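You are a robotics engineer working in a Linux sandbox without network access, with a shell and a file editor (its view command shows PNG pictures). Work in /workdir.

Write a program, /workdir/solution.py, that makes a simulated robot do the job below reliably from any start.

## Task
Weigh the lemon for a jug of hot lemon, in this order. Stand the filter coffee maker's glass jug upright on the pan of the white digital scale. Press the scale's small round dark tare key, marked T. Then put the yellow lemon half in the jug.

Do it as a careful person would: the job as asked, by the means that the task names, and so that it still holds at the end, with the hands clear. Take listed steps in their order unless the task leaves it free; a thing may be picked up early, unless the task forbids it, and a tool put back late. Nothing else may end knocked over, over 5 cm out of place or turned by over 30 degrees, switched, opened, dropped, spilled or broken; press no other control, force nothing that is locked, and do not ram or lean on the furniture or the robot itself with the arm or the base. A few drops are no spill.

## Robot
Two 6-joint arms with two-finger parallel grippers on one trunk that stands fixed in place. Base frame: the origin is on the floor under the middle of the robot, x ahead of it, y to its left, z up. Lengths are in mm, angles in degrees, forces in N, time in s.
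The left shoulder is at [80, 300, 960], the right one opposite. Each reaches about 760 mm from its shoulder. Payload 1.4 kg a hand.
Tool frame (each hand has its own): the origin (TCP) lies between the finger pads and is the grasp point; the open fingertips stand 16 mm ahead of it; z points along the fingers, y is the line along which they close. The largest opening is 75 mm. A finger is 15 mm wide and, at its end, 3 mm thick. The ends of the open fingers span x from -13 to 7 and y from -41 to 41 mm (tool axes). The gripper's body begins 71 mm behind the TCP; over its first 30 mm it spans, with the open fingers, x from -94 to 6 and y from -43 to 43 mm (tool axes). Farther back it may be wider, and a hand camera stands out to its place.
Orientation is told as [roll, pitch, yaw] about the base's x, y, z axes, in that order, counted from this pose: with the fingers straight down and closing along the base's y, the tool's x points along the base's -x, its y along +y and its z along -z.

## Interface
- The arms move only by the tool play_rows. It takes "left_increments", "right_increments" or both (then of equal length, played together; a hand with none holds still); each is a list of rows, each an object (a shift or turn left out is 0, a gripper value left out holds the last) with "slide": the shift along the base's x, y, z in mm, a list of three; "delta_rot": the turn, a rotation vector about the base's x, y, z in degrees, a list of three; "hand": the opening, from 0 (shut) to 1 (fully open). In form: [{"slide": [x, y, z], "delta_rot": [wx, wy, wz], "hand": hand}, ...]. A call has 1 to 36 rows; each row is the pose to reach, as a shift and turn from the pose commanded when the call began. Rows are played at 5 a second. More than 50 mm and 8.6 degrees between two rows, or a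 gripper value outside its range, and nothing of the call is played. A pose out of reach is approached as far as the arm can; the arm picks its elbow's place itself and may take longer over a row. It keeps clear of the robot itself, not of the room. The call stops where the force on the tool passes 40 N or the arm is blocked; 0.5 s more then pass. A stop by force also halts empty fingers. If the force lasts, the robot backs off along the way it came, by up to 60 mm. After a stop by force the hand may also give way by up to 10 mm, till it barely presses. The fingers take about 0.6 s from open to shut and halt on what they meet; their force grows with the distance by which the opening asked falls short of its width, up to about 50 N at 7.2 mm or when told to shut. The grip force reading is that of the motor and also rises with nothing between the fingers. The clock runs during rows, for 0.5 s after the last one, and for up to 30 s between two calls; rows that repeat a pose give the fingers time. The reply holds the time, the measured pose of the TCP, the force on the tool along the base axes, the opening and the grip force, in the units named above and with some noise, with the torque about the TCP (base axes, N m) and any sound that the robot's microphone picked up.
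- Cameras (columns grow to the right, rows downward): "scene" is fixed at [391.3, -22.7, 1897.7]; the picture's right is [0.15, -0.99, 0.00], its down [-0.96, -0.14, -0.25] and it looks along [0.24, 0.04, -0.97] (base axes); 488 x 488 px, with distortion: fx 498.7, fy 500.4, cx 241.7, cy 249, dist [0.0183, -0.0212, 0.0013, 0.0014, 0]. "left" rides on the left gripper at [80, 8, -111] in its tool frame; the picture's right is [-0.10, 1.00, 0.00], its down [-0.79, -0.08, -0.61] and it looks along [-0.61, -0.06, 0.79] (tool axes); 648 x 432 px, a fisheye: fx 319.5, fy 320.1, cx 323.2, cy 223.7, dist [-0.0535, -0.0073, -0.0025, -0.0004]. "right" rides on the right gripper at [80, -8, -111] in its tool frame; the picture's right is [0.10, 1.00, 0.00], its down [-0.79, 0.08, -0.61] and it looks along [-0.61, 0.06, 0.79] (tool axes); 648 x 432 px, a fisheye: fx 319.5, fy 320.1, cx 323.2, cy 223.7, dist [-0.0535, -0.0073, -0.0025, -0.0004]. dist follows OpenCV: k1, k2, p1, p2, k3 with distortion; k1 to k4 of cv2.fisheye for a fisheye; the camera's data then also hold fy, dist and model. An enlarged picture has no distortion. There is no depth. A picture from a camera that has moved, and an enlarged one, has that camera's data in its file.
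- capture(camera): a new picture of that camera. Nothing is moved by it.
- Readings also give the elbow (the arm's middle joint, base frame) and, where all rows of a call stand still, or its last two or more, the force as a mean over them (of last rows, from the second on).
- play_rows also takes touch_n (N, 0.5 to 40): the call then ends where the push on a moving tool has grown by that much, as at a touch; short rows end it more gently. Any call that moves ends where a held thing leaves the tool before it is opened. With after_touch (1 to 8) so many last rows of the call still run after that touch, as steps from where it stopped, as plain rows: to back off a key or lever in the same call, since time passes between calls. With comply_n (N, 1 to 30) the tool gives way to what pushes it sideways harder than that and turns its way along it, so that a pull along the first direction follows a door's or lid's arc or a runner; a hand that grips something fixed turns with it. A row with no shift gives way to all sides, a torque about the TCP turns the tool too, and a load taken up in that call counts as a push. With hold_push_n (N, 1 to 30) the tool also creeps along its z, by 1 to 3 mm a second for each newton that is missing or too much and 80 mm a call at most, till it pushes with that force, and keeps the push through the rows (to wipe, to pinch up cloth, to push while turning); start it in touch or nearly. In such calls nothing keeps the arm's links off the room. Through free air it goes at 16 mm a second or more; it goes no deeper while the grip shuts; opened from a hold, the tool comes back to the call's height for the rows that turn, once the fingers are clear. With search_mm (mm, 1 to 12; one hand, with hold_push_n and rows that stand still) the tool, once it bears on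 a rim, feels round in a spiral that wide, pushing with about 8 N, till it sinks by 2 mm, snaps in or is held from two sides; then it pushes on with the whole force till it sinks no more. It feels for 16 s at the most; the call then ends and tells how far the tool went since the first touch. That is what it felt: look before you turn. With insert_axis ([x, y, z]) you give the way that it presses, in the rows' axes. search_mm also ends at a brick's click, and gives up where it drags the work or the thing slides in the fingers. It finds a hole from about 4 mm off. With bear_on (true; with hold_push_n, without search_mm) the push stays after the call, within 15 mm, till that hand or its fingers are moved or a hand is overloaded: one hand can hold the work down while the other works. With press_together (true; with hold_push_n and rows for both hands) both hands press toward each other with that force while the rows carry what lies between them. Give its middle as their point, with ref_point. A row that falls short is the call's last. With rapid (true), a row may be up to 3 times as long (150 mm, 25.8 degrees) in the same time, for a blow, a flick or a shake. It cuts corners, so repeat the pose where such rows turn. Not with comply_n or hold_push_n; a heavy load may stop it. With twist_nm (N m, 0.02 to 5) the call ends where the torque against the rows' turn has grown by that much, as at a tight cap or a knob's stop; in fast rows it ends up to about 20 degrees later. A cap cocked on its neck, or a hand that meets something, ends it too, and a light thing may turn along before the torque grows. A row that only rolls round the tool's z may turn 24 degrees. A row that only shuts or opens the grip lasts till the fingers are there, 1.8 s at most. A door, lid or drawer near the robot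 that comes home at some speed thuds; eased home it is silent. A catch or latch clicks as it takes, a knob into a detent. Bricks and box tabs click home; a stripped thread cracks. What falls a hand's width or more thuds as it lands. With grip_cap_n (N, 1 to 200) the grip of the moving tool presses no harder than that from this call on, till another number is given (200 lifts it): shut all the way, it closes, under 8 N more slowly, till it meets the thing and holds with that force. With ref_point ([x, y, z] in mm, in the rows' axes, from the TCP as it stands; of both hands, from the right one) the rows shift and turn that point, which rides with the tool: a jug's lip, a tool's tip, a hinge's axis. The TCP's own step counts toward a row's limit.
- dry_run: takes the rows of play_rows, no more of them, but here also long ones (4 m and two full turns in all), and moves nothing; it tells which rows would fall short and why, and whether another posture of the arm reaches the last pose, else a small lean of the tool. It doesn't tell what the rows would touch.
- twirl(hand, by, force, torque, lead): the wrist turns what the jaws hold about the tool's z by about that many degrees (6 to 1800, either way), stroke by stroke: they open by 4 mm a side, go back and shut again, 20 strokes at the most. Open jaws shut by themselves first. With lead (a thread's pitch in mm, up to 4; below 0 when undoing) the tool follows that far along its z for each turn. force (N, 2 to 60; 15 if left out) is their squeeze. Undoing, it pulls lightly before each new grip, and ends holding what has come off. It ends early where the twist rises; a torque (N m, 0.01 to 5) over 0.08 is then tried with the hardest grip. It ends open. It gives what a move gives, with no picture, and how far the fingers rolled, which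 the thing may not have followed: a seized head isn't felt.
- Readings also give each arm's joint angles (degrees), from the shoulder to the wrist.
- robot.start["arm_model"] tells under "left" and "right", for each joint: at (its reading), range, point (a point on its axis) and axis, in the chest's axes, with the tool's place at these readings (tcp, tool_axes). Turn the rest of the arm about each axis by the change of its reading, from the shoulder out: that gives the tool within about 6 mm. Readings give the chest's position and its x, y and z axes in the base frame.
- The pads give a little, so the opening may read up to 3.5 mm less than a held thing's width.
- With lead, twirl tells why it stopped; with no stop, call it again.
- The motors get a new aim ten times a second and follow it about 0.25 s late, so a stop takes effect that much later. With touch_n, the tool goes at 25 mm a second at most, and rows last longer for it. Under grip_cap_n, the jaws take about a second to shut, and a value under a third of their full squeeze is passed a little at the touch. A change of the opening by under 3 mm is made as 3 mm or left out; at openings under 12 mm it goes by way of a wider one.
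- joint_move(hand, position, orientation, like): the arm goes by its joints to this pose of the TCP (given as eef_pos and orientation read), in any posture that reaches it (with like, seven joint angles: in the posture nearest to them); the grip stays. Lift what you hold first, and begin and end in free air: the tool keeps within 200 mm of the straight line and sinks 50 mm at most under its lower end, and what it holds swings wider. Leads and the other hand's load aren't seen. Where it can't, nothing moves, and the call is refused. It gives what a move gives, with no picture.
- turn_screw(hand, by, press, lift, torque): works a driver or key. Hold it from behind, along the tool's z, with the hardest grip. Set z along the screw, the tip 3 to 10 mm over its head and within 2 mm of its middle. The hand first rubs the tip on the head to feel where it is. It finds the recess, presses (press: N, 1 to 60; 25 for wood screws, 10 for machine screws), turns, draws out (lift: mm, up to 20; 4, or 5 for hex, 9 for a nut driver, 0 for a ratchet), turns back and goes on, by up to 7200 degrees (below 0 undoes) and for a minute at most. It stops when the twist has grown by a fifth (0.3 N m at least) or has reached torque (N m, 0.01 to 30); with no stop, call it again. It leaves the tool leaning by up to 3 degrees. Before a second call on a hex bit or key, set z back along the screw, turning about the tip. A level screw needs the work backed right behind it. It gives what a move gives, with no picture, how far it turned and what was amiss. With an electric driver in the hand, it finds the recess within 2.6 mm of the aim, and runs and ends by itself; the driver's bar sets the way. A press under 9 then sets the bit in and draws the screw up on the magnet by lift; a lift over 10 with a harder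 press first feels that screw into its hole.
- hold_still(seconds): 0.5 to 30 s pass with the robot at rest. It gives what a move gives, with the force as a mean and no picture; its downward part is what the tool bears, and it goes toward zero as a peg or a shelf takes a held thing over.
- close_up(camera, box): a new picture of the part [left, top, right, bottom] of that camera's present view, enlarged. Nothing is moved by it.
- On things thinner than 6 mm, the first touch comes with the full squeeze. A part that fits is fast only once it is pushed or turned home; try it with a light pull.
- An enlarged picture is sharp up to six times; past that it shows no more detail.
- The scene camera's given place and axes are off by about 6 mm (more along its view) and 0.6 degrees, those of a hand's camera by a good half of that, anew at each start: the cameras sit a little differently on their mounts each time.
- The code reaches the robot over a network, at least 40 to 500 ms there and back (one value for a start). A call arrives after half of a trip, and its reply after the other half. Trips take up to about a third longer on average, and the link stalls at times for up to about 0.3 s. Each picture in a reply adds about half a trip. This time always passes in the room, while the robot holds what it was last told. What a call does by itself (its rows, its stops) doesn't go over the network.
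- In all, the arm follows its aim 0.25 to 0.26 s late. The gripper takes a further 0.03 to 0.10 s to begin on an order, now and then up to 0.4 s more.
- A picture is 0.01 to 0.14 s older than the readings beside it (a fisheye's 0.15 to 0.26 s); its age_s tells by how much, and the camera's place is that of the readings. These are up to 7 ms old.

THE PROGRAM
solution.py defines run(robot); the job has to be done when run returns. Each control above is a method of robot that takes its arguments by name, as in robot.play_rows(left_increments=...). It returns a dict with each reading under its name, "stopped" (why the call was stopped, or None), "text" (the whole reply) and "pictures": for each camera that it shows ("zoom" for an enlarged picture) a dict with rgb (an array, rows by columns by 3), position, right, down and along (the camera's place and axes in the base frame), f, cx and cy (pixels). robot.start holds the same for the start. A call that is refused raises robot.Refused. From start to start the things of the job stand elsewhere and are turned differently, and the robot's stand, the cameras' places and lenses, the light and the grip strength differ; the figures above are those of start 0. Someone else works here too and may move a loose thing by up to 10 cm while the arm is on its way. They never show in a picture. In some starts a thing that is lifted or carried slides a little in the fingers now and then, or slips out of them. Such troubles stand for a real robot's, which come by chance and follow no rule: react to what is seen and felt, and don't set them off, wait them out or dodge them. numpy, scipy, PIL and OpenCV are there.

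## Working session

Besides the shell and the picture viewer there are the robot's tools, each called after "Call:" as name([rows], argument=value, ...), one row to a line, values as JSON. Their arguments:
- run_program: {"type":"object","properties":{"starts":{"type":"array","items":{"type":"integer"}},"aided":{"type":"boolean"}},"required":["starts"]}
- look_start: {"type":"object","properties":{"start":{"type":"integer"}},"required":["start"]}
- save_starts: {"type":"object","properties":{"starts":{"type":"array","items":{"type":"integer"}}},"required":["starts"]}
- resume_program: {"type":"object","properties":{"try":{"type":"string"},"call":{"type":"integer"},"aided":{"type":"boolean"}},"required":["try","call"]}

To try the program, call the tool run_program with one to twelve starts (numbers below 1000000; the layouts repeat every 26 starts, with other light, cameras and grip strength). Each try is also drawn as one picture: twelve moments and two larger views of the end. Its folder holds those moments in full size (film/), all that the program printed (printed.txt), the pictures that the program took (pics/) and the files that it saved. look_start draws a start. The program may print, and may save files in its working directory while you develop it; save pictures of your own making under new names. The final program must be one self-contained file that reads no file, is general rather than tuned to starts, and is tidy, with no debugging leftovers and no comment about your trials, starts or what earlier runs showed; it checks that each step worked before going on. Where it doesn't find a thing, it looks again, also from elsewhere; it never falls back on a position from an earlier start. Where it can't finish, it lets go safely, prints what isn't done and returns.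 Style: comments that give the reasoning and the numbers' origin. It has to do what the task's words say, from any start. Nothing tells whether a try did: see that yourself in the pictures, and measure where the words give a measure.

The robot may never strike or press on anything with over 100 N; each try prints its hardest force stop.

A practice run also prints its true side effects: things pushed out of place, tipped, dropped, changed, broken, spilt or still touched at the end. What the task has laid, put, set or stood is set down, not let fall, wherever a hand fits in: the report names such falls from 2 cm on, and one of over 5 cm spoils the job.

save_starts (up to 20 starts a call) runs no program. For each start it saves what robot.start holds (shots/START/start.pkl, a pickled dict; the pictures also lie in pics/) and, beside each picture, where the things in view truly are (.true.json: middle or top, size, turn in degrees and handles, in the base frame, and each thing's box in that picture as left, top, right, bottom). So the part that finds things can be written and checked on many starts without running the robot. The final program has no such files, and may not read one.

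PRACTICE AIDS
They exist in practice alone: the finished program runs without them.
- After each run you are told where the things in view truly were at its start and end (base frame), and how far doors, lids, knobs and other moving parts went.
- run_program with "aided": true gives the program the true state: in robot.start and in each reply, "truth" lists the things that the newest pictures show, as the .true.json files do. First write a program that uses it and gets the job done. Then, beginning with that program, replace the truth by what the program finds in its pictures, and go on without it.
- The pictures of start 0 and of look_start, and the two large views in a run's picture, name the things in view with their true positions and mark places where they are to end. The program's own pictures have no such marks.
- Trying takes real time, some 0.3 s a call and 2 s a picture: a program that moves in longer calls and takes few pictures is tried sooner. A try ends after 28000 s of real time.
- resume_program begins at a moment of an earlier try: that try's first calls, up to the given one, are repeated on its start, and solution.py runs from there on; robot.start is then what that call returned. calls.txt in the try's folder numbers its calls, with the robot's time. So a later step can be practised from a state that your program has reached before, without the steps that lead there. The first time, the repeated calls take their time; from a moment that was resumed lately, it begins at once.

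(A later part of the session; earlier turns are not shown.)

```bash
cd /workdir && sed -n 420,860p solution.py
```

```text
        The shifts move or scale the outline by `step` pixels at a time.
        """
        found = []
        for guess in guesses:
            distance = np.linalg.norm(guess.place - self.camera.place)
            sight = unit(guess.place - self.camera.place)
            side = unit(np.cross(sight, self.camera.axes[:, 1]))
            ways = np.array([side, np.cross(sight, side), sight])
            strides = step * distance / self.focal[0] * np.array([1, 1, distance / thing.size])
            counts = np.abs(ways).sum(1) * spread // strides
            lattice = np.stack(np.meshgrid(*(np.arange(-n, n + 1) for n in counts)), -1)
            shifts = lattice.reshape(-1, 3) * strides @ ways
            shifts = shifts[np.abs(shifts).max(1) <= spread]
            points, _, normals, sided = self.edges(thing.outline, guess)
            layers = np.rint(np.arctan2(*normals.T[::-1]) * 8 / np.pi).astype(int) % 16 + 16 * sided
            rows, columns = self.indices(self.project(points + shifts[:, None]))
            scores = self.edge_maps(thing.channel)[layers, rows, columns].mean(1)
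            found.append((scores.max(), guess.shifted(shifts[scores.argmax()])))
        return [pose for _, pose in sorted(found, key=lambda each: -each[0])]

    def fit(self, thing, guess, tilt=None, swivel=30.0):
        """Draw an outline onto the edges near it. Gives the share that agrees, and the pose.

        `tilt` and `swivel` are the degrees by which the guess may be off level and heading.
        """
        slopes, pose, tilt = self.slopes(thing.channel), guess, tilt or thing.tilt
        stiffness = np.array([0.01, 0.01, 0.01, 1 / tilt, 1 / tilt, 1 / swivel])
        for reach in 7, 7, 5, 5, 3, 3, 2, 2:  # pixels
            # Across the outline at each of its points: the nearest clear edge.
            points, pixels, normals, sided = self.edges(thing.outline, pose)
            steps = np.arange(-reach, reach + 0.1, 0.25)
            crossing = self.sample(slopes, pixels[:, None] + steps[:, None] * normals[:, None])
            rise = np.sum(crossing * normals[:, None], 2)
            rise *= (rise ** 2 / (np.sum(crossing ** 2, 2) + 1e-9)) ** 2  # not edges at an angle
            rise = np.where(sided[:, None], rise, np.abs(rise))
            peaks = (rise >= np.roll(rise, 1, 1)) & (rise >= np.roll(rise, -1, 1))
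            peaks[:, [0, -1]] = False
            rise = (rise * peaks / 0.08).clip(0, 1)  # 8 % a pixel is well over the grain
            best = np.argmax(rise * np.exp(-(steps / reach) ** 2), 1)
            seen = self.free[self.indices(pixels)]
            offset, trust = steps[best], rise[np.arange(len(best)), best] * seen
            # Least squares for a shift and a turn, in which points count less the more they miss.
            turns = [np.radians(np.cross(axis, points - pose.place)) for axis in np.eye(3)]
            jacobian = np.transpose([np.sum((self.project(points + move) - pixels) * normals, 1)
                                     for move in [*np.eye(3), *turns]])
            so_far = np.r_[pose.place - guess.place, turn_vector(pose.axes @ guess.axes.T)]
            change = np.zeros(6)
            for _ in range(6):
                weight = trust / (1 + ((offset - jacobian @ change) / (reach / 3)) ** 2)
                change = np.linalg.solve((jacobian.T * weight) @ jacobian + np.diag(stiffness ** 2),
                                         jacobian.T @ (weight * offset) - stiffness ** 2 * so_far)
            pose = Pose(pose.place + change[:3], turn(change[3:]) @ pose.axes)
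        return np.sum(weight) / max(np.sum(seen), 0.5 * len(seen)), pose

    def best(self, thing, poses, **freedom):
        """The best fit from these poses, or None if too little of the outline agrees."""
        share, pose = max((self.fit(thing, pose, **freedom) for pose in poses),
                          key=lambda each: each[0], default=(0, None))
        return pose if share >= thing.enough else None

    def locate(self, thing, guess, spread, **freedom):
        """The pose of a thing that is within `spread` mm of the guess, or None."""
        poses = self.search(thing, map(guess.turned, thing.doubts), spread)
        pose = self.best(thing, poses, **freedom)
        # Along the line of sight the search is coarse; a fit that strays farther is on clutter.
        return pose if pose and np.abs(pose.place - guess.place).max() < spread + 40 else None

    def scan(self, thing, last_seen=None):
        """The pose of a thing anywhere on the worktop within the arms' reach, or None.

        If it was last seen leaning, it is looked for in that attitude, too.
        """
        cells = np.array([[x, y, COUNTER + thing.height]
                          for x in range(450, 951, 100) for y in range(-550, 451, 100)])
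        shown = self.free[self.indices(self.project(cells + 30 * UP))] > 0
        cells = cells[shown & (np.linalg.norm(cells - self.camera.place, axis=1) > 150)]
        guesses = [Pose(cell, turn(attitude)) for cell in cells for attitude in thing.attitudes]
        poses = self.search(thing, map(last_seen.turned, thing.doubts), 50) if last_seen else []
        for rough in self.search(thing._replace(outline=thing.rough), guesses, 55, step=4)[:8]:
            poses += self.search(thing, map(rough.turned, thing.turns), 15)[:2]
        # Among so many places, chance agrees with more of an outline than it does in one.
        stricter = thing._replace(enough=thing.enough + 0.06)
        return self.best(stricter, poses, tilt=3.0 if last_seen else None)

    def digits(self, scale):
        """How many digits the display shows, or None if it can't be read.

        A digit takes 11 mm of the line, and the " g" after them 19 mm.
        """
        across, up = np.meshgrid(np.arange(-28, 28, 0.25), np.arange(-9, 9, 0.25))
        pixels = self.project(scale.to_base(DISPLAY + np.dstack([up, across, 0 * up])))
        patch = self.sample(self.rgb.mean(2), pixels)
        ground = cv2.morphologyEx(patch, cv2.MORPH_CLOSE, np.ones((17, 17)))
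        inked = across[0, np.mean(patch < 0.7 * ground, 0) > 0.1]
        count = (np.ptp(inked) - 19) / 11 if inked.size else 0
        return round(count) if count > 0.5 and abs(count - round(count)) < 0.35 else None


# ---------------------------------------------------------------- the arms

class Arm:
    """One arm, driven so that it comes to rest where it is asked to.

    The joints are springs with dry friction, so each one trails its command by
    a fixed angle and gives under a load. Both are added to the command.
    """

    JOINTS = [0, 1, 3, 4, 5, 6]  # the third of the seven readings is a dummy
    # Measured as command minus reading after free moves, shoulder to wrist.
    TRAIL = np.array([0.2, 0.6, 0.45, 0.43, 0.28, 0.25])  # degrees, at a reach of 470 mm
    TRAIL_GROWTH = np.array([0, 1.8, 1.8, 0, 0, 0]) / 1000  # per mm of reach beyond that
    STIFFNESS = np.array([80.0, 80.0, 80.0, 10.0, 10.0, 10.0])  # N m / rad
    STANDSTILL = 0.08  # degrees; a joint that moves less keeps its trail
    ELBOW_STRAIGHT = 18.0  # the arm is stretched at 14; nearer, it loses a direction

    def __init__(self, robot, side):
        self.robot, self.side, self.reading = robot, side, robot.start
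        model = robot.start["arm_model"][side]
        chest = Pose(robot.start["chest position"], np.transpose(robot.start["chest axes"]))
        pick = lambda key: np.array(model[key], float)[self.JOINTS]
        self.zero, self.limits = pick("at"), pick("range")
        self.limits[2, 0] = self.ELBOW_STRAIGHT - 3
        self.pivots, self.spindles = chest.to_base(pick("point")), unit(pick("axis") @ chest.axes.T)
        tool = Rotation.from_matrix(np.transpose(model["tool_axes"])).as_matrix()
        self.zero_pose = chest.carrying(Pose(model["tcp"], tool))
        self.command = self.read_pose  # the pose last commanded, from which rows count
        self.trail = np.zeros(6)  # friction share of that command
        self.skew = np.eye(3)  # true tool axes in the read ones, from pictures
        self.mount = np.zeros(3)  # true less given camera place, in the tool frame
        self.load = None  # (force on the tool, where it acts in the tool frame)

    # -- kinematics

    def forward(self, joints):
        """Tool pose, and its Jacobian in mm and degrees per degree."""
        axes, shift, pivots, spindles = np.eye(3), np.zeros(3), [], []
        for pivot, spindle, angle in zip(self.pivots, self.spindles, joints - self.zero):
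            pivots.append(axes @ pivot + shift)
            spindles.append(axes @ spindle)
            axes = axes @ turn(spindle * angle)
            shift = pivots[-1] - axes @ pivot
        pose = Pose(shift, axes).carrying(self.zero_pose)
        sweep = np.radians(np.cross(spindles, pose.place - pivots))
        return pose, np.hstack([sweep, spindles]).T

    def solve(self, pose, joints):
        """Joint angles nearest to a read-frame pose, and by how many mm they miss it."""
        weight = np.array([1, 1, 1, 3, 3, 3.0])  # a degree counts as 3 mm
        for _ in range(40):
            now, jacobian = self.forward(joints)
            miss = weight * np.r_[pose.place - now.place, turn_vector(pose.axes @ now.axes.T)]
            if np.linalg.norm(miss) < 0.02:
                break
            step = lsq_linear(weight[:, None] * jacobian, miss, self.limits.T - joints, "bvls").x
            joints = joints + step / max(1, np.abs(step).max() / 15)
        return joints, np.linalg.norm(miss)

    def as_read(self, pose):
        return Pose(pose.place, pose.axes @ self.skew.T)

    def reaches(self, pose, spare=0.0):
        """Whether the pose can be taken, and also one that lies `spare` mm farther out."""
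        outward = spare * level(self.bearing(pose.place))
        joints, miss = self.solve(self.as_read(pose.shifted(outward)), self.zero)
        room = np.minimum(joints - self.limits[:, 0], self.limits[:, 1] - joints)
        return miss < 0.5 and room.min() > 3

    def elbow_at(self, pose):
        """The elbow's bend in that pose. The straighter the arm, the less steadily it moves."""
        return self.solve(self.as_read(pose), self.zero)[0][2]

    def bearing(self, place):
        """Heading from the shoulder to a place: the one that reaches farthest."""
        return heading_of(place - self.pivots[0])

    # -- readings

    def read(self, name):
        return np.array(self.reading[f"{self.side}_{name}"], float)

    @property
    def read_pose(self):
        axes = Rotation.from_euler("xyz", self.read("orientation"), degrees=True).as_matrix()
        return Pose(self.read("eef_pos"), axes @ FINGERS_DOWN)

    @property
    def pose(self):
        read = self.read_pose
        return Pose(read.place, read.axes @ self.skew)

    @property
    def joints(self):
        return self.solve(self.read_pose, self.read("joint angles")[self.JOINTS])[0]

    @property
    def opening(self):
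        return float(self.read("grip_width"))

    @property
    def holds(self):
        """Whether the fingers press on something; the thinnest, the jug's handle, reads 12."""
        return self.opening > 8 and self.read("grip_force") > 4

    # -- the hand's camera

    def view(self, picture):
        """A picture of this hand's camera, with the errors known so far taken out."""
        view, pose = View(picture), self.pose
        on_hand = self.read_pose.inverse().carrying(view.camera).shifted(self.mount)
        view.camera = pose.carrying(on_hand)
        return view

    def capture(self):
        return self.view(self.robot.capture(camera=self.side)["pictures"][self.side])

    def look(self):
        """A new view, in which the hand's own fingers and body are masked."""
        view = self.capture()
        finger = np.r_[FINGER, [[14, 66, -64], [-50, 37.5, -75]]]
        finger[:, 1] -= (FULL_OPENING - self.opening) / 2
        body = np.array([[x, y, z] for x, z in ((12, -66), (-20, -110)) for y in (-55, 55)])
        for part in finger, finger * [1, -1, 1], body:
            view.cover(self.pose.to_base(part))
        return view

    def level_look(self, heading_too=False):
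        """A new view, whose room lines also tell how the hand truly hangs.

        The readings miss that by up to 8 degrees, differently in each posture. The heading is
        only taken from afar: the coffee maker stands askew, and its lines would spoil it.
        """
        view = self.look()
        error = turn_vector(view.room_axes()) * [1, 1, heading_too]
        self.skew = self.read_pose.axes.T @ turn(-error) @ self.pose.axes
        view.camera = view.camera.turned(-error, about=self.pose.place)
        return view

    def close_up(self, box):
        return self.view(self.robot.close_up(camera=self.side, box=box)["pictures"]["zoom"])

    def calibrate(self):
        """Learn from the open fingers how the camera sits on the hand."""
        fingers = self.capture().locate(FINGERS, self.pose, 10, swivel=0.01)
        if fingers is not None:
            self.mount = self.mount - self.pose.to_own(fingers.place)

    # -- motion

    def go_by_joints(self, pose):
        """The one call with an absolute aim, so the command is known exactly afterwards."""
        pose = self.as_read(pose)
        angles = Rotation.from_matrix(pose.axes @ FINGERS_DOWN).as_euler("xyz", degrees=True)
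        self.reading = self.robot.joint_move(
            hand=self.side, position=pose.place.tolist(), orientation=angles.tolist(),
            like=self.read("joint angles").tolist())
        self.command, self.trail = pose, np.zeros(6)

    def play(self, commands, opening=None, **options):
        """Command these read-frame poses, a row or more each. Tells whether all were played."""
        commands = [pose for start, goal in zip([self.command] + commands, commands)
                    for pose in start.way_to(goal, 45, 8)]
        for first in range(0, len(commands), 36):
            rows = []
            for pose in commands[first:first + 36]:
                rows.append({"slide": (pose.place - self.command.place).tolist(),
                             "delta_rot": turn_vector(pose.axes @ self.command.axes.T).tolist()})
                if opening is not None:
                    rows[-1]["hand"] = opening / FULL_OPENING
            self.reading = self.robot.play_rows(**{f"{self.side}_increments": rows}, **options)
            self.command = pose
            if self.reading["stopped"] or "out of reach" in self.reading["text"]:
                self.command, self.trail = self.read_pose, np.zeros(6)  # as the robot then has it
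                return False
        return True

    def friction(self, joints):
        reach = apart(self.forward(joints)[0].place, self.pivots[0])
        return self.TRAIL + self.TRAIL_GROWTH * max(reach - 470, 0)

    def commanded(self, joints, push=None):
        """The command under which the arm rests at these joint angles."""
        pose, jacobian = self.forward(joints)
        wrench = np.zeros(6)
        for force, where in filter(None, [self.load, push]):
            wrench += np.r_[force, np.cross(pose.axes @ where, force) / 1000]
        torque = np.degrees(jacobian[:3]).T @ wrench[:3] / 1000 + jacobian[3:].T @ wrench[3:]
        give = np.degrees(torque / self.STIFFNESS)
        return self.forward(np.clip(joints + self.trail - give, *self.limits.T))[0]

    def move(self, *poses, speed=120.0, opening=None):
        """Go through the poses on straight lines, at so many mm a second (five rows)."""
        corners, path = [self.read_pose, *map(self.as_read, poses)], [self.joints]
        for start, goal in zip(corners, corners[1:]):
            for pose in start.way_to(goal, speed / 5, 5):
                joints, miss = self.solve(pose, path[-1])
                path.append(joints)
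        require(miss < 10, "a pose is out of reach")
        # Ease to the end: a joint that arrives fast runs on, and friction then holds it there.
        while np.abs(path[-1] - path[-2]).max() > 0.6:
            path.insert(-1, (path[-1] + path[-2]) / 2)
        anchor, commands = path[0].copy(), []  # anchor: where each joint last moved
        for joints in path[1:]:
            moved = np.abs(joints - anchor) > self.STANDSTILL
            self.trail[moved] = (np.sign(joints - anchor) * self.friction(joints))[moved]
            anchor[moved] = joints[moved]
            commands.append(self.commanded(joints))
        arrived = self.play(commands + commands[-1:], opening)
        require(arrived, self.reading["stopped"] or "the arm fell short")

    def push_down(self, force, where):
        """Bear straight down with a point of the tool, rising by 2 N a row."""
        joints = self.joints
        sinking = -self.forward(joints)[1][2]  # mm for each degree of a joint
        moving = np.abs(sinking) > 1
        self.trail[moving] = (np.sign(sinking) * self.friction(joints))[moving]
        steps = np.arange(2.0, force + 1.9, 2.0).clip(max=force)
        commands = [self.commanded(joints, (f * UP, where)) for f in steps]
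        self.play(commands + commands[-1:])

    def grip(self, opening, force=None):
        options = {} if force is None else {"grip_cap_n": force}
        self.play([self.command] * 3, opening, **options)

    def lower(self):
        """Go down till what is held bears, which shows in the hand staying over its aim."""
        aim = self.pose
        while self.pose.place[2] - aim.place[2] < 7:  # about 1 N
            aim = aim.shifted(-7 * UP)
            self.move(aim, speed=25)

    def set_down(self):
        """Lower what is held till it touches; a light grip then lets it swing onto its foot."""
        self.lower()
        self.grip(0, force=8)
        self.load = None
        self.lower()

    def release(self, opening=FULL_OPENING):
        """Open the hand, after taking the spring out of the arm so that it doesn't jump."""
        self.load, self.trail = None, np.zeros(6)
        self.play([self.read_pose])
        self.grip(opening)


class Overhead:
    """The fixed camera, with the same ways of looking as an arm."""

    def __init__(self, robot):
        self.robot = robot

    def look(self):
        return View(self.robot.capture(camera="scene")["pictures"]["scene"])

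    def close_up(self, box):
        return View(self.robot.close_up(camera="scene", box=box)["pictures"]["zoom"])


# ---------------------------------------------------------------- the job

ATTEMPTS = 10  # at each step

# Where a hand waits: short of the things, with all of the worktop in its camera's view.
REST = {"left": Pose([460, 250, 970], tool_axes(0, 65)),
        "right": Pose([400, -300, 970], tool_axes(0, 45))}

# The hand on the jug's handle, in the jug's frame. Nearly level fingers pass under the filter.
# They go in till just short of the glass, so that their broad part lies on the straight bar.
JUG_LEAN = 70
JUG_GRIP = Pose([-78, 0, 72], tool_axes(0, JUG_LEAN))
PINCH = np.array([-8.0, 0.0, -22.0])  # where the bar then lies, in the tool frame
DRAW_OUT = 160.0  # drawn back by its handle, the jug clears the machine's foot after 135
JUG_WEIGHT = 2.94  # N; the scale shows 300 g
JUG_MASS_CENTRE = np.array([-8.0, 0.0, 60.0])
# The lemon's foot in the tool frame, when the back of an open finger lies on its top.
UNDER_FINGER = np.array([-2.0, 41 + LEMON_RADIUS, 9.0])


def fingertips_at(place, heading, lean):
    axes = tool_axes(heading, lean)
    return Pose(place - axes @ TIP, axes)


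def foot_of(lemon):
    """The point of the worktop under the lemon, whether it lies flat, leans or is on its dome."""
    return lemon.place - np.sin(np.radians(min(lemon.tilt, 90))) * LEMON_RADIUS * UP


def off_scale(place):
    """The horizontal way from the scale to a place given in its frame; none on the scale."""
    return np.r_[place[:2] - place[:2].clip(-SCALE_HALF, SCALE_HALF), 0]


def clear_of_scale(place, gap):
    """The nearest place on the worktop that is so far from the scale, in the scale's frame."""
    away = off_scale(place)
    clear = place + unit(away) * max(gap - np.linalg.norm(away), 0)
    return np.r_[clear[:2], -SCALE_HEIGHT]


class Job:
    """The three steps, each of which can be begun again after a setback.

    Each camera and arm places things up to 30 mm off in its own way. So every fine move
    goes by a picture from the hand that makes it, and the scale and the jug are kept as
    the last camera saw them.
    """

    def __init__(self, robot):
        self.left, self.right = self.arms = Arm(robot, "left"), Arm(robot, "right")
        self.overhead = Overhead(robot)
        self.scale = self.jug = self.hot_plate = None
        self.stood = None  # the jug in the scale's frame, once it stands on the pan
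        self.way_back = {}  # for an arm that holds something: the poses to where it can let go

    # -- looking

    def find(self, thing, cameras, last_seen=None):
        """Search the whole worktop; if that fails, again with the hands turned aside."""
        for swing in 0, 30, -30:
            for camera in cameras:
                if camera in self.arms:
                    camera.move(REST[camera.side].turned(swing * UP))
                pose = camera.look().scan(thing, last_seen)
                if pose is not None:
                    return pose
        raise Setback(f"the {thing.name} can't be found")

    @staticmethod
    def sight(view, thing, guess, spread, **freedom):
        pose = view.locate(thing, guess, spread, **freedom)
        require(pose is not None, f"the {thing.name} isn't seen where it should be")
        return pose

    def note_scale(self, scale):
        self.scale = scale
        if self.stood is not None:
            self.jug = scale.carrying(self.stood)

    def find_scale(self):
        """Search for the scale. If it hasn't been moved, an earlier and closer sight is kept."""
        found = self.find(SCALE, [self.overhead, self.right, self.left], self.scale)
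```

```bash
cd /workdir && sed -n 860,1280p solution.py
```

```text
        found = self.find(SCALE, [self.overhead, self.right, self.left], self.scale)
        if self.stood is None or apart(found.place, self.scale.place) > 40:
            self.note_scale(Pose.upright(found.place, found.heading))

    def sight_scale(self, view, spread):
        view.cover(self.jug.to_base(JUG_HULL))
        guess = Pose.upright(self.scale.place, self.scale.heading)
        self.note_scale(self.sight(view, SCALE, guess, spread))

    def jug_on_scale(self):
        return self.scale.inverse().carrying(self.jug)

    def enlarge(self, cameras, middle, radius):
        """From each camera in turn: a close view of a part of the scale, and the scale in it."""
        for camera in cameras:
            view = camera.look()
            view.cover(self.jug.to_base(JUG_HULL))
            scale = view.locate(SCALE, self.scale, 50)
            if scale is not None:
                around = view.project(scale.to_base(middle + radius * ring(8))).clip(0, view.size)
                yield camera.close_up([*around.min(0), *around.max(0)]), scale

    def digits_shown(self, *cameras):
        for view, scale in self.enlarge(cameras, DISPLAY, 45):
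            digits = view.digits(scale)
            if digits is not None:
                return digits
        raise Setback("the display can't be read")

    # -- common moves

    def get_ready(self):
        for arm in self.arms:
            arm.go_by_joints(REST[arm.side])
            arm.calibrate()
            arm.level_look(heading_too=True)

    @staticmethod
    def from_rest(arm):
        return apart(arm.pose.place, REST[arm.side].place)

    def withdraw(self, arm):
        """Back out along the fingers, and go to rest."""
        rest, back = REST[arm.side], min(80, self.from_rest(arm) / 2)
        if back > 5:
            arm.move(arm.pose.shifted(-back * arm.pose.axes[:, 2]))
            arm.move(rest, opening=FULL_OPENING)
            arm.go_by_joints(rest)
            arm.level_look(heading_too=True)

    def let_go(self):
        """Put down what a hand still holds, and bring both to rest, the busy one first."""
        for arm in sorted(self.arms, key=lambda arm: -self.from_rest(arm)):
            if arm in self.way_back:
                way, self.way_back[arm] = self.way_back[arm], []  # a blocked way is tried once
                if arm.holds:
                    if way:
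                        distances = [np.linalg.norm(pose.place - arm.pose.place) for pose in way]
                        arm.move(*way[np.argmin(distances):], speed=80)
                    arm.set_down()
                arm.release()
                del self.way_back[arm]
            self.withdraw(arm)

    # -- the jug

    def stand_jug(self):
        self.find_scale()
        self.jug = self.find(JUG, [self.left, self.overhead, self.right], self.jug)
        if self.hot_plate is None:
            self.hot_plate = self.jug.place
        for _ in range(8):
            arm, spot = self.plan_carry()
            if arm is self.left:
                self.withdraw(self.right)
            else:  # its wrist swings far to the left behind the handle
                self.left.move(REST["left"].shifted([0, 120, 0]))
            self.take_jug(arm)
            self.carry_jug(arm, spot)
            arm.move(arm.pose.shifted(-50 * arm.pose.axes[:, 2]), speed=60)
            arm.move(self.on_handle(110, 60))
            view = arm.level_look()
            self.jug = self.sight(view, JUG, self.jug, 30, tilt=2.0)
            self.sight_scale(view, 30)
            seen = self.jug_on_scale()
            # The jug stands on a ring 104 across, and the pan is 140 wide.
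            if apart(seen.place, PAN) < 15 and seen.tilt < 6:
                self.let_go()
                require(self.digits_shown(self.overhead, self.right) == 3,
                        "the scale doesn't show the jug's weight")
                self.stood = seen
                return
        raise Setback("the jug doesn't stand on the pan")

    def plan_carry(self):
        """The arm that takes the jug, and where it is to stand it in the scale's frame."""
        grip = self.on_handle()
        able = [arm for arm in self.arms if arm.reaches(grip) and arm.reaches(self.on_handle(110))]
        require(able, "the jug's handle is out of reach")
        pan, options = self.scale.to_base(PAN), []
        for arm in able:
            # From 25 degrees to the left on, the handle leaves the key and the display free.
            spot = Pose.upright(PAN, min(wrap(arm.bearing(pan) - self.scale.heading), -25))
            over_pan = self.scale.carrying(spot).carrying(JUG_GRIP).shifted(25 * UP)
            if arm.reaches(over_pan, spare=25):
                options.append((min(arm.elbow_at(grip), arm.elbow_at(over_pan)), (arm, spot)))
        if options:
            return best_of(options)
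        # The pan is too far for the arm at the handle. So it stands the jug beside the scale,
        # as far forward as it comes out of the machine, with the handle between the arms.
        x, y, _ = self.scale.to_own(self.hot_plate)
        beside = [x - DRAW_OUT, np.copysign(SCALE_HALF[1] + JUG_RADIUS + 35, y), -SCALE_HEIGHT]
        return max(able, key=lambda arm: arm.elbow_at(grip)), Pose.upright(beside, -10)

    def in_machine(self):
        return apart(self.jug.place, self.hot_plate) < 70

    def on_handle(self, back=0, up=0):
        """The hand on the jug's handle, or so far short of it and over it.

        If the jug leans back, the fingers are steeper, or the camera would meet the worktop.
        """
        grip, ahead = self.jug.carrying(JUG_GRIP), level(self.jug.heading)
        too_flat = max(180 - grip.tilt - JUG_LEAN - 3, 0)
        grip = grip.turned(1.5 * too_flat * np.cross(UP, ahead), about=grip.to_base(PINCH))
        return grip.shifted(up * UP - back * ahead)

    def take_jug(self, arm):
        for back, up, spread in (110, 50, 50), (55, 8, 15), (15, 0, 10):
            arm.move(self.on_handle(back, up), speed=60 + back / 2)
            view = arm.level_look()
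            self.jug = self.sight(view, JUG, self.jug, spread)
            if up > 40 and not self.in_machine():
                self.sight_scale(view, spread)
        arm.move(self.on_handle(), speed=40)
        self.way_back[arm] = []
        arm.grip(0, force=200)
        require(8 < arm.opening < 22, "the fingers missed the jug's handle")  # it is 15 thick

    def look_in_hand(self, arm, held):
        """Find the held jug, which may have swung nose down or slid along its handle."""
        view, hand = arm.level_look(), arm.pose
        guesses = [hand.carrying(held.shifted(slid * -held.axes[:, 2]).turned([0, swung, 0], PINCH))
                   for slid in range(0, 46, 15) for swung in range(-12, 37, 6)]
        jug = view.best(JUG, view.search(JUG, guesses, 10)[:5], tilt=4.0, swivel=3.0)
        self.jug = jug or hand.carrying(held)
        require(jug is not None and arm.holds, "the jug has left the hand")
        return view

    def carry_jug(self, arm, spot):
        """Carry the jug to a spot in the scale's frame, or a nearer one if it slides in the hand.

        It goes a finger's width over the surface, so that it can't fall far, and in short
        legs with a look after each.
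        """
        held = arm.pose.inverse().carrying(self.jug)
        arm.load = -JUG_WEIGHT * UP, held.to_base(JUG_MASS_CENTRE)
        scale_unseen = self.in_machine()
        if self.in_machine():
            # The filter's holder is 20 mm over the rim, and the worktop 38 under the foot.
            out = self.jug.shifted(8 * UP - DRAW_OUT * level(self.jug.heading))
            # Turned to the right, the hand gets the scale into its view.
            turned = Pose.upright(out.place - 15 * UP, self.scale.heading + min(spot.heading, -25))
            self.way_back[arm] = [out.carrying(held.inverse())]
            arm.move(arm.pose.shifted(8 * UP), speed=30)
            arm.move(out.carrying(held.inverse()), turned.carrying(held.inverse()), speed=70)
        else:
            arm.move(arm.pose.shifted(20 * UP), speed=30)

        def hand_for(place, height, swing=0):
            """The hand's pose with the jug over a place, and its lowest point at a height."""
            standing = Pose.upright(np.r_[place[:2], height + sag], seen.heading + swing)
            axes = tool_axes(heading_of(arm.pose.axes[:, 2]) + swing, JUG_LEAN)
            return Pose(self.scale.to_base(standing.to_base(pinched)) - axes @ PINCH, axes)

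        for _ in range(20):
            view = self.look_in_hand(arm, held)
            # From lower than 35 mm the scale is seen edge on.
            if scale_unseen or view.camera.place[2] - self.scale.place[2] > 35:
                self.sight_scale(view, 50 if scale_unseen else 25)
                scale_unseen = False
            seen, pinch = self.jug_on_scale(), arm.pose.to_base(PINCH)
            # As it is set down by its handle, the jug rocks about 10 mm forward.
            pinched = self.jug.to_own(pinch) - [10, 0, 0]
            # Where it would come to stand, and how much lower than a straight one it hangs.
            here = self.scale.to_own(pinch) - turn(seen.heading * UP) @ pinched
            height = seen.to_base(JUG_HULL)[:, 2].min()
            sag = max(here[2] - height, 0)
            far, gap = apart(here, spot.place), np.linalg.norm(off_scale(here))
            # The nearest place where the whole foot bears. A jug that has slid isn't lifted
            # on the way there, or it would be squeezed out at the top of its handle.
            refuge = clear_of_scale(here, JUG_RADIUS + 25) if gap else PAN
            self.way_back[arm] = [hand_for(refuge, height - 10)]
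            if pinched[2] - held.to_own(PINCH)[2] > 12 or seen.tilt > 16:
                arm.move(*self.way_back[arm], speed=40)
                spot = Pose.upright(refuge, seen.heading)
                break
            if far < 5:
                break
            # A jug that sinks on the way must not shove the scale by more than 35 mm.
            stride = np.clip(gap - JUG_RADIUS + 35, 35, 100) if gap else 100
            part = min(stride / far, 1)
            goal = here + part * (spot.place - here)
            by_scale = min(gap, np.linalg.norm(off_scale(goal))) < JUG_RADIUS + 25
            if by_scale and gap and height < 7:  # it rises before it goes over the scale's edge
                part, goal = 0, here
            swing = part * wrap(spot.heading - seen.heading)
            arm.move(hand_for(goal, 14 if by_scale else 14 - SCALE_HEIGHT, swing),
                     speed=np.clip(far, 30, 90))
        arm.set_down()
        arm.release()
        del self.way_back[arm]
        self.jug = self.scale.carrying(spot)

    # -- the tare key

    def press_tare(self):
        self.find_scale()
        key = self.scale.to_base(KEY)
        able = [arm for arm in (self.right, self.left)
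                if arm.reaches(fingertips_at(key, arm.bearing(key), 38), spare=15)]
        require(able, "the tare key is out of reach")
        arm = able[0]

        def over_key(height):
            return fingertips_at(self.scale.to_base(KEY + height * UP), arm.bearing(key), 38)

        def aim(height, spread):
            arm.move(over_key(height), speed=40 + height, opening=0)
            self.sight_scale(arm.look(), spread)

        aim(70, 50)
        # A key may take from 2 to 40 N; no harder than it needs.
        for force in 7, 14, 25, 38:
            aim(20, 15)
            aim(5, 10)
            arm.push_down(force, TIP)
            arm.move(over_key(40), speed=60)
            if self.digits_shown(arm, self.overhead) == 1:
                return self.withdraw(arm)
        raise Setback("the display doesn't go to zero")

    # -- the lemon

    def add_lemon(self):
        self.find_scale()
        if not self.lemon_in_jug():
            lemon = self.find(LEMON, [self.right, self.overhead, self.left])
            arm = self.right
            self.drop_lemon(arm, self.take_lemon(arm, lemon))
            self.withdraw(arm)
            require(self.lemon_in_jug(), "the lemon isn't seen in the jug")
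        require(self.digits_shown(self.overhead, self.right) == 2,
                "the scale doesn't show the lemon's weight")

    def lemon_in_jug(self):
        """Whether there is yellow on the jug's floor, seen from above."""
        radii = 50 * np.sqrt(np.arange(30) / 30)  # rings of equal area
        floor = self.stood.to_base(np.multiply.outer(radii, ring(30)) + 15 * UP)
        for view, scale in self.enlarge([self.overhead], self.stood.place, 100):
            yellow = view.sample(yellowness(view.rgb), view.project(scale.to_base(floor)))
            return np.mean(yellow > 0.8) > 0.04  # it covers a quarter, but the collar may hide some
        return False

    def room_for(self, hand):
        """How far the open hand keeps from the scale and the jug, as it saw them at the key."""
        parts = hand.to_base(HAND_HULL)
        on_scale, on_jug = self.scale.to_own(parts), self.jug.to_own(parts)
        outside = (np.c_[np.abs(on_scale[:, :2]) - SCALE_HALF, on_scale[:, 2]],
                   np.c_[np.hypot(*on_jug.T[:2]) - JUG_RADIUS, on_jug[:, 2] - JUG_HEIGHT])
        return min(np.linalg.norm(each.clip(0), axis=1).min() for each in outside)

    def lemon_grip(self, arm, lemon):
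        """The hand around the lemon's widest part with its fingertips on the worktop, or None.

        Fingers that pinch the dome anywhere else may squeeze it out. At a lean of 55 degrees
        the camera, which hangs under the hand, comes down to the worktop.
        """
        foot, ahead = foot_of(lemon), 1 if lemon.tilt < 90 else 6
        options = []
        for swing in range(-60, 61, 10):
            heading = arm.bearing(foot) + swing
            # A nearly straight arm moves unsteadily, so it keeps some reach to spare.
            for lean, spare in (35, 35), (40, 30), (44, 25), (48, 20), (51, 15):
                hand = fingertips_at(foot + ahead * level(heading), heading, lean)
                if arm.reaches(hand, spare):
                    room = self.room_for(hand.shifted(8 * UP))  # it may lie on the scale
                    if room > 3:
                        options.append((min(room, 12) - abs(swing) / 15 + spare / 10, hand))
                    break
        return best_of(options)

    def draw_lemon_in(self, arm, lemon):
        """Drag the lemon under the back of a finger to where it can be gripped.

        Rolled on its side, the hand has its camera beside it: it can lie flatter, and so
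        reaches 100 mm farther.
        """
        def beside_scale(place):  # 60 mm leave room for a finger
            x, y, z = self.scale.to_own(place)
            return self.scale.to_base([x, np.copysign(max(abs(y), SCALE_HALF[1] + 60), y), z])

        def on_top(foot, axes):
            return Pose(foot - axes @ (UNDER_FINGER * [1, -np.sign(axes[2, 1]), 1]), axes)

        foot = foot_of(lemon)
        heading = arm.bearing(foot)
        excess = max(apart(foot, arm.pivots[0]) - 620, 0)
        stops = [beside_scale(foot), beside_scale(foot - excess * level(heading))]
        # The wrist keeps as far to the left as the jug allows: on the right is the sink's wall.
        options = [tool_axes(heading + swing, lean) @ turn(roll * UP) for roll in (90, -90)
                   for swing in (-20, -10, 0, 15) for lean in range(60, 86, 5)]
        options = [axes for axes in options if arm.reaches(on_top(foot, axes), spare=15)]
        require(options, "the lemon lies out of reach")
        axes = max(options, key=lambda axes: min(15, *(self.room_for(on_top(place, axes))
                                                       for place in [foot, *stops])))
        arm.move(on_top(foot + 50 * UP - 50 * level(heading), axes), speed=80)
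        lemon = self.sight(arm.look(), SAME_LEMON, lemon, 30)
        arm.move(on_top(foot_of(lemon) + 15 * UP, axes), speed=80)
        lemon = arm.look().locate(SAME_LEMON, lemon, 15) or lemon  # the finger may hide it
        arm.move(on_top(foot_of(lemon) + 3 * UP, axes), speed=30)
        arm.load = 3 * UP, TIP  # N; soft food dents from 7 on
        try:
            way = [on_top(np.r_[place[:2], foot_of(lemon)[2]], axes) for place in stops]
            arm.move(arm.pose, *way, speed=40)
        finally:
            arm.load = None
        arm.move(on_top(stops[-1] + 60 * UP, axes), speed=60)
        return Pose(stops[-1] + lemon.place - foot_of(lemon), lemon.axes)

    def take_lemon(self, arm, lemon):
        """Grip and lift the lemon; gives its pose in the tool frame."""
        # From afar, its height is the least certain part of its place.
        lemon = lemon.shifted((COUNTER - foot_of(lemon)[2]) * UP)
        for _ in range(4):
            heading = arm.bearing(lemon.place)
            short = max(apart(lemon.place, arm.pivots[0]) - 600, 60)
            arm.move(fingertips_at(foot_of(lemon) + 85 * UP - short * level(heading), heading, 44))
            lemon = self.sight(arm.look(), LEMON, lemon, 50)
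            hand = self.lemon_grip(arm, lemon)
            if hand is not None:
                break
            lemon = self.draw_lemon_in(arm, lemon)
        require(hand is not None, "the lemon can't be reached")
        back = -level(heading_of(hand.axes[:, 2]))
        for offset, shaded in (38 * UP + 15 * back, False), (4 * UP, True):
            arm.move(hand.shifted(offset), speed=60)
            # In the hand's shade it may not be seen; closing the fingers then tells.
            seen = arm.look().locate(SAME_LEMON, lemon, 15) or shaded and lemon
            # The open fingers have 11 mm to spare on each side.
            require(seen and apart(seen.place, lemon.place) < 11, "the lemon has been moved")
            hand, lemon = hand.shifted(seen.place - lemon.place), seen
        arm.move(hand, speed=20)
        arm.push_down(1.5, TIP)
        self.way_back[arm] = [hand.shifted(20 * UP)]
        arm.grip(0, force=12)
        gripped = arm.opening
        require(20 < gripped < 56, "the fingers missed the lemon")  # it is 52 across and 26 high
        held = arm.pose.inverse().carrying(lemon)
        arm.load = -LEMON_WEIGHT * UP, held.place
        arm.move(hand.shifted(25 * UP + 8 * back), speed=40)
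        require(arm.holds and arm.opening > gripped - 6, "the lemon slips in the fingers")
        return held

    def in_mouth(self, arm, height):
        """The hand with its fingertips so far over the rim, its camera clear of the handle."""
        mouth = self.jug.to_base(JUG_HEIGHT * UP)
        aside = wrap(arm.bearing(mouth) - self.jug.heading)
        heading = self.jug.heading + np.copysign(max(abs(aside), 45), aside)
        for lean in range(45, 71, 5):
            if arm.reaches(fingertips_at(mouth + 45 * UP, heading, lean), spare=20):
                return fingertips_at(mouth + height * UP, heading, lean)
        raise Setback("the jug's mouth is out of reach")

    def drop_lemon(self, arm, held):
        """Let the lemon go just inside the jug's mouth; the hand doesn't fit in farther."""
        above = self.in_mouth(arm, 35)
        # It goes low as far as there is open worktop, up to 180 mm from the jug, and rises there.
        side = level(heading_of(arm.pose.place - above.place))
        beside = above.shifted(np.clip(apart(arm.pose.place, above.place), 125, 180) * side)
        low = Pose(np.r_[beside.place[:2], arm.pose.place[2] + 25], arm.pose.axes)
        self.way_back[arm][:0] = above, beside, low
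        arm.move(low, beside, above)
        for height, spread in (18, 25), (8, 10):
            view = arm.look()
            view.cover(arm.pose.carrying(held).to_base(LEMON_HULL))
            self.jug = self.sight(view, JUG, self.jug, spread)
            arm.move(self.in_mouth(arm, height), speed=50)
        arm.move(self.in_mouth(arm, -15), speed=30)
        del self.way_back[arm]
        arm.grip(60)
        arm.load = None
        arm.move(self.in_mouth(arm, 30), speed=50)


def run(robot):
    job = Job(robot)
    steps = {"getting ready": job.get_ready,
             "standing the jug on the scale": job.stand_jug,
             "pressing the tare key": job.press_tare,
             "putting the lemon in the jug": job.add_lemon}

    def succeeds(action, name):
        try:
            action()
            return True
        except (Setback, robot.Refused) as trouble:
            print(f"Setback in {name}: {trouble}")
            return False

    for done, (name, step) in enumerate(steps.items()):
        for _ in range(ATTEMPTS):
            if succeeds(step, name):
                break
            any(succeeds(job.let_go, "letting go") for _ in range(3))
        else:
            print("Not done:", ", ".join(list(steps)[done:]))
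            return
    print("Done: the jug stands on the tared scale, with the lemon in it.")
```

```bash
cd /workdir && ls runs/032_start209/pics | tail -30; cat dev/sum.py | head -40; cat runs/032_start209/printed.txt
```

```text
083_right.json
083_right.png
084_scene.json
084_scene.png
085_scene.json
085_scene.png
086_zoom.json
086_zoom.png
088_right.json
088_right.png
091_right.json
091_right.png
093_right.json
093_right.png
096_right.json
096_right.png
103_right.json
103_right.png
106_right.json
106_right.png
115_right.json
115_right.png
116_scene.json
116_scene.png
117_zoom.json
117_zoom.png
118_scene.json
118_scene.png
119_zoom.json
119_zoom.png
import sys,glob,re,pickle,numpy as np
for d in sorted(glob.glob(f'/workdir/runs/{sys.argv[1]}_*'),key=lambda x:int(x.split('start')[1])):
    L=open(d+'/log.txt').read().split('\n'); o=[]
    sh={}
    for l in L:
        m=re.match(r'  see #(\d+) v(\d+) (\w+) ([\d.]+)',l)
        if m: sh.setdefault(m[3],[]).append(float(m[4]))
        if l.startswith('SETBACK') or l.startswith('RAKE') or 'heard' in l or 'NONE' in l: o.append(re.sub(r'\s+',' ',l.replace('heard: ','').replace('SETBACK','!'))[:70].strip())
        m=re.match(r'(\w) grip #(\d+).*\] h \S+ (\S+) F.* g (\S+) (\S+)',l)
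        if m and m[3]=='0' and not(9.5<float(m[5])<12 and float(m[4])<20): o.append(f'{m[1]}g#{m[2]}:{m[4]}')
    print(d.split('start')[1],{k:min(v) for k,v in sh.items()},' | '.join(o))
Done: the jug stands on the tared scale, with the lemon in it.
```

```bash
cd /workdir && cat > dev/ends.py <<'E'
import sys,glob
from PIL import Image,ImageDraw
ds=sorted(glob.glob(f'/workdir/runs/{sys.argv[1]}_*'),key=lambda x:int(x.split('start')[1]))
W=Image.new('RGB',(4*400,((len(ds)+3)//4)*320))
for i,d in enumerate(ds):
    z=sorted(glob.glob(d+'/pics/*_zoom.png'))
    a=Image.open(z[-2]).convert('RGB').resize((240,240)); b=Image.open(z[-1]).convert('RGB').resize((160,160))
    f=Image.open(sorted(glob.glob(d+'/film/*.png'))[-1]).convert('RGB').resize((160,160))
    x,y=(i%4)*400,(i//4)*320
    W.paste(a,(x,y+20));W.paste(b,(x+240,y));W.paste(f,(x+240,y+160))
    ImageDraw.Draw(W).text((x+4,y+4),d.split('start')[1],fill='yellow')
W.save('/workdir/dev/a.png')
E
python3 dev/ends.py 032
python3 - <<'E'
import numpy as np
R={208:(660,-36,153,678,-48,682,-45),209:(593,-88,145,606,-100,610,-104),210:(658,-131,143,678,-147,676,-146),211:(609,-173,139,628,-190,624,-190),212:(658,-48,149,678,-61,674,-62),213:(663,-196,142,678,-208,679,-213),214:(681,-90,146,698,-100,699,-104),215:(625,-135,144,645,-150,641,-150),216:(662,-91,146,678,-100,681,-106),217:(660,-153,142,678,-169,674,-168),218:(665,-145,145,678,-156,680,-162),219:(595,-84,148,617,-100,613,-98)}
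for k,(x,y,t,px,py,lx,ly) in R.items():
    a=np.array([x,y])+24.5*np.array([np.cos(np.radians(t+180)),np.sin(np.radians(t+180))])
    print(k,'jug axis off pan centre %.1f'%np.hypot(*(a-[px,py])),'lemon off jug axis %.1f'%np.hypot(*(a-[lx,ly])))
E
```

```text
208 jug axis off pan centre 3.9 lemon off jug axis 2.1
209 jug axis off pan centre 7.4 lemon off jug axis 3.6
210 jug axis off pan centre 1.3 lemon off jug axis 1.6
211 jug axis off pan centre 1.1 lemon off jug axis 3.6
212 jug axis off pan centre 1.1 lemon off jug axis 5.2
213 jug axis off pan centre 5.3 lemon off jug axis 3.8
214 jug axis off pan centre 5.0 lemon off jug axis 2.3
215 jug axis off pan centre 0.6 lemon off jug axis 3.9
216 jug axis off pan centre 6.4 lemon off jug axis 1.8
217 jug axis off pan centre 1.6 lemon off jug axis 5.3
218 jug axis off pan centre 7.7 lemon off jug axis 5.9
219 jug axis off pan centre 3.3 lemon off jug axis 3.0
```

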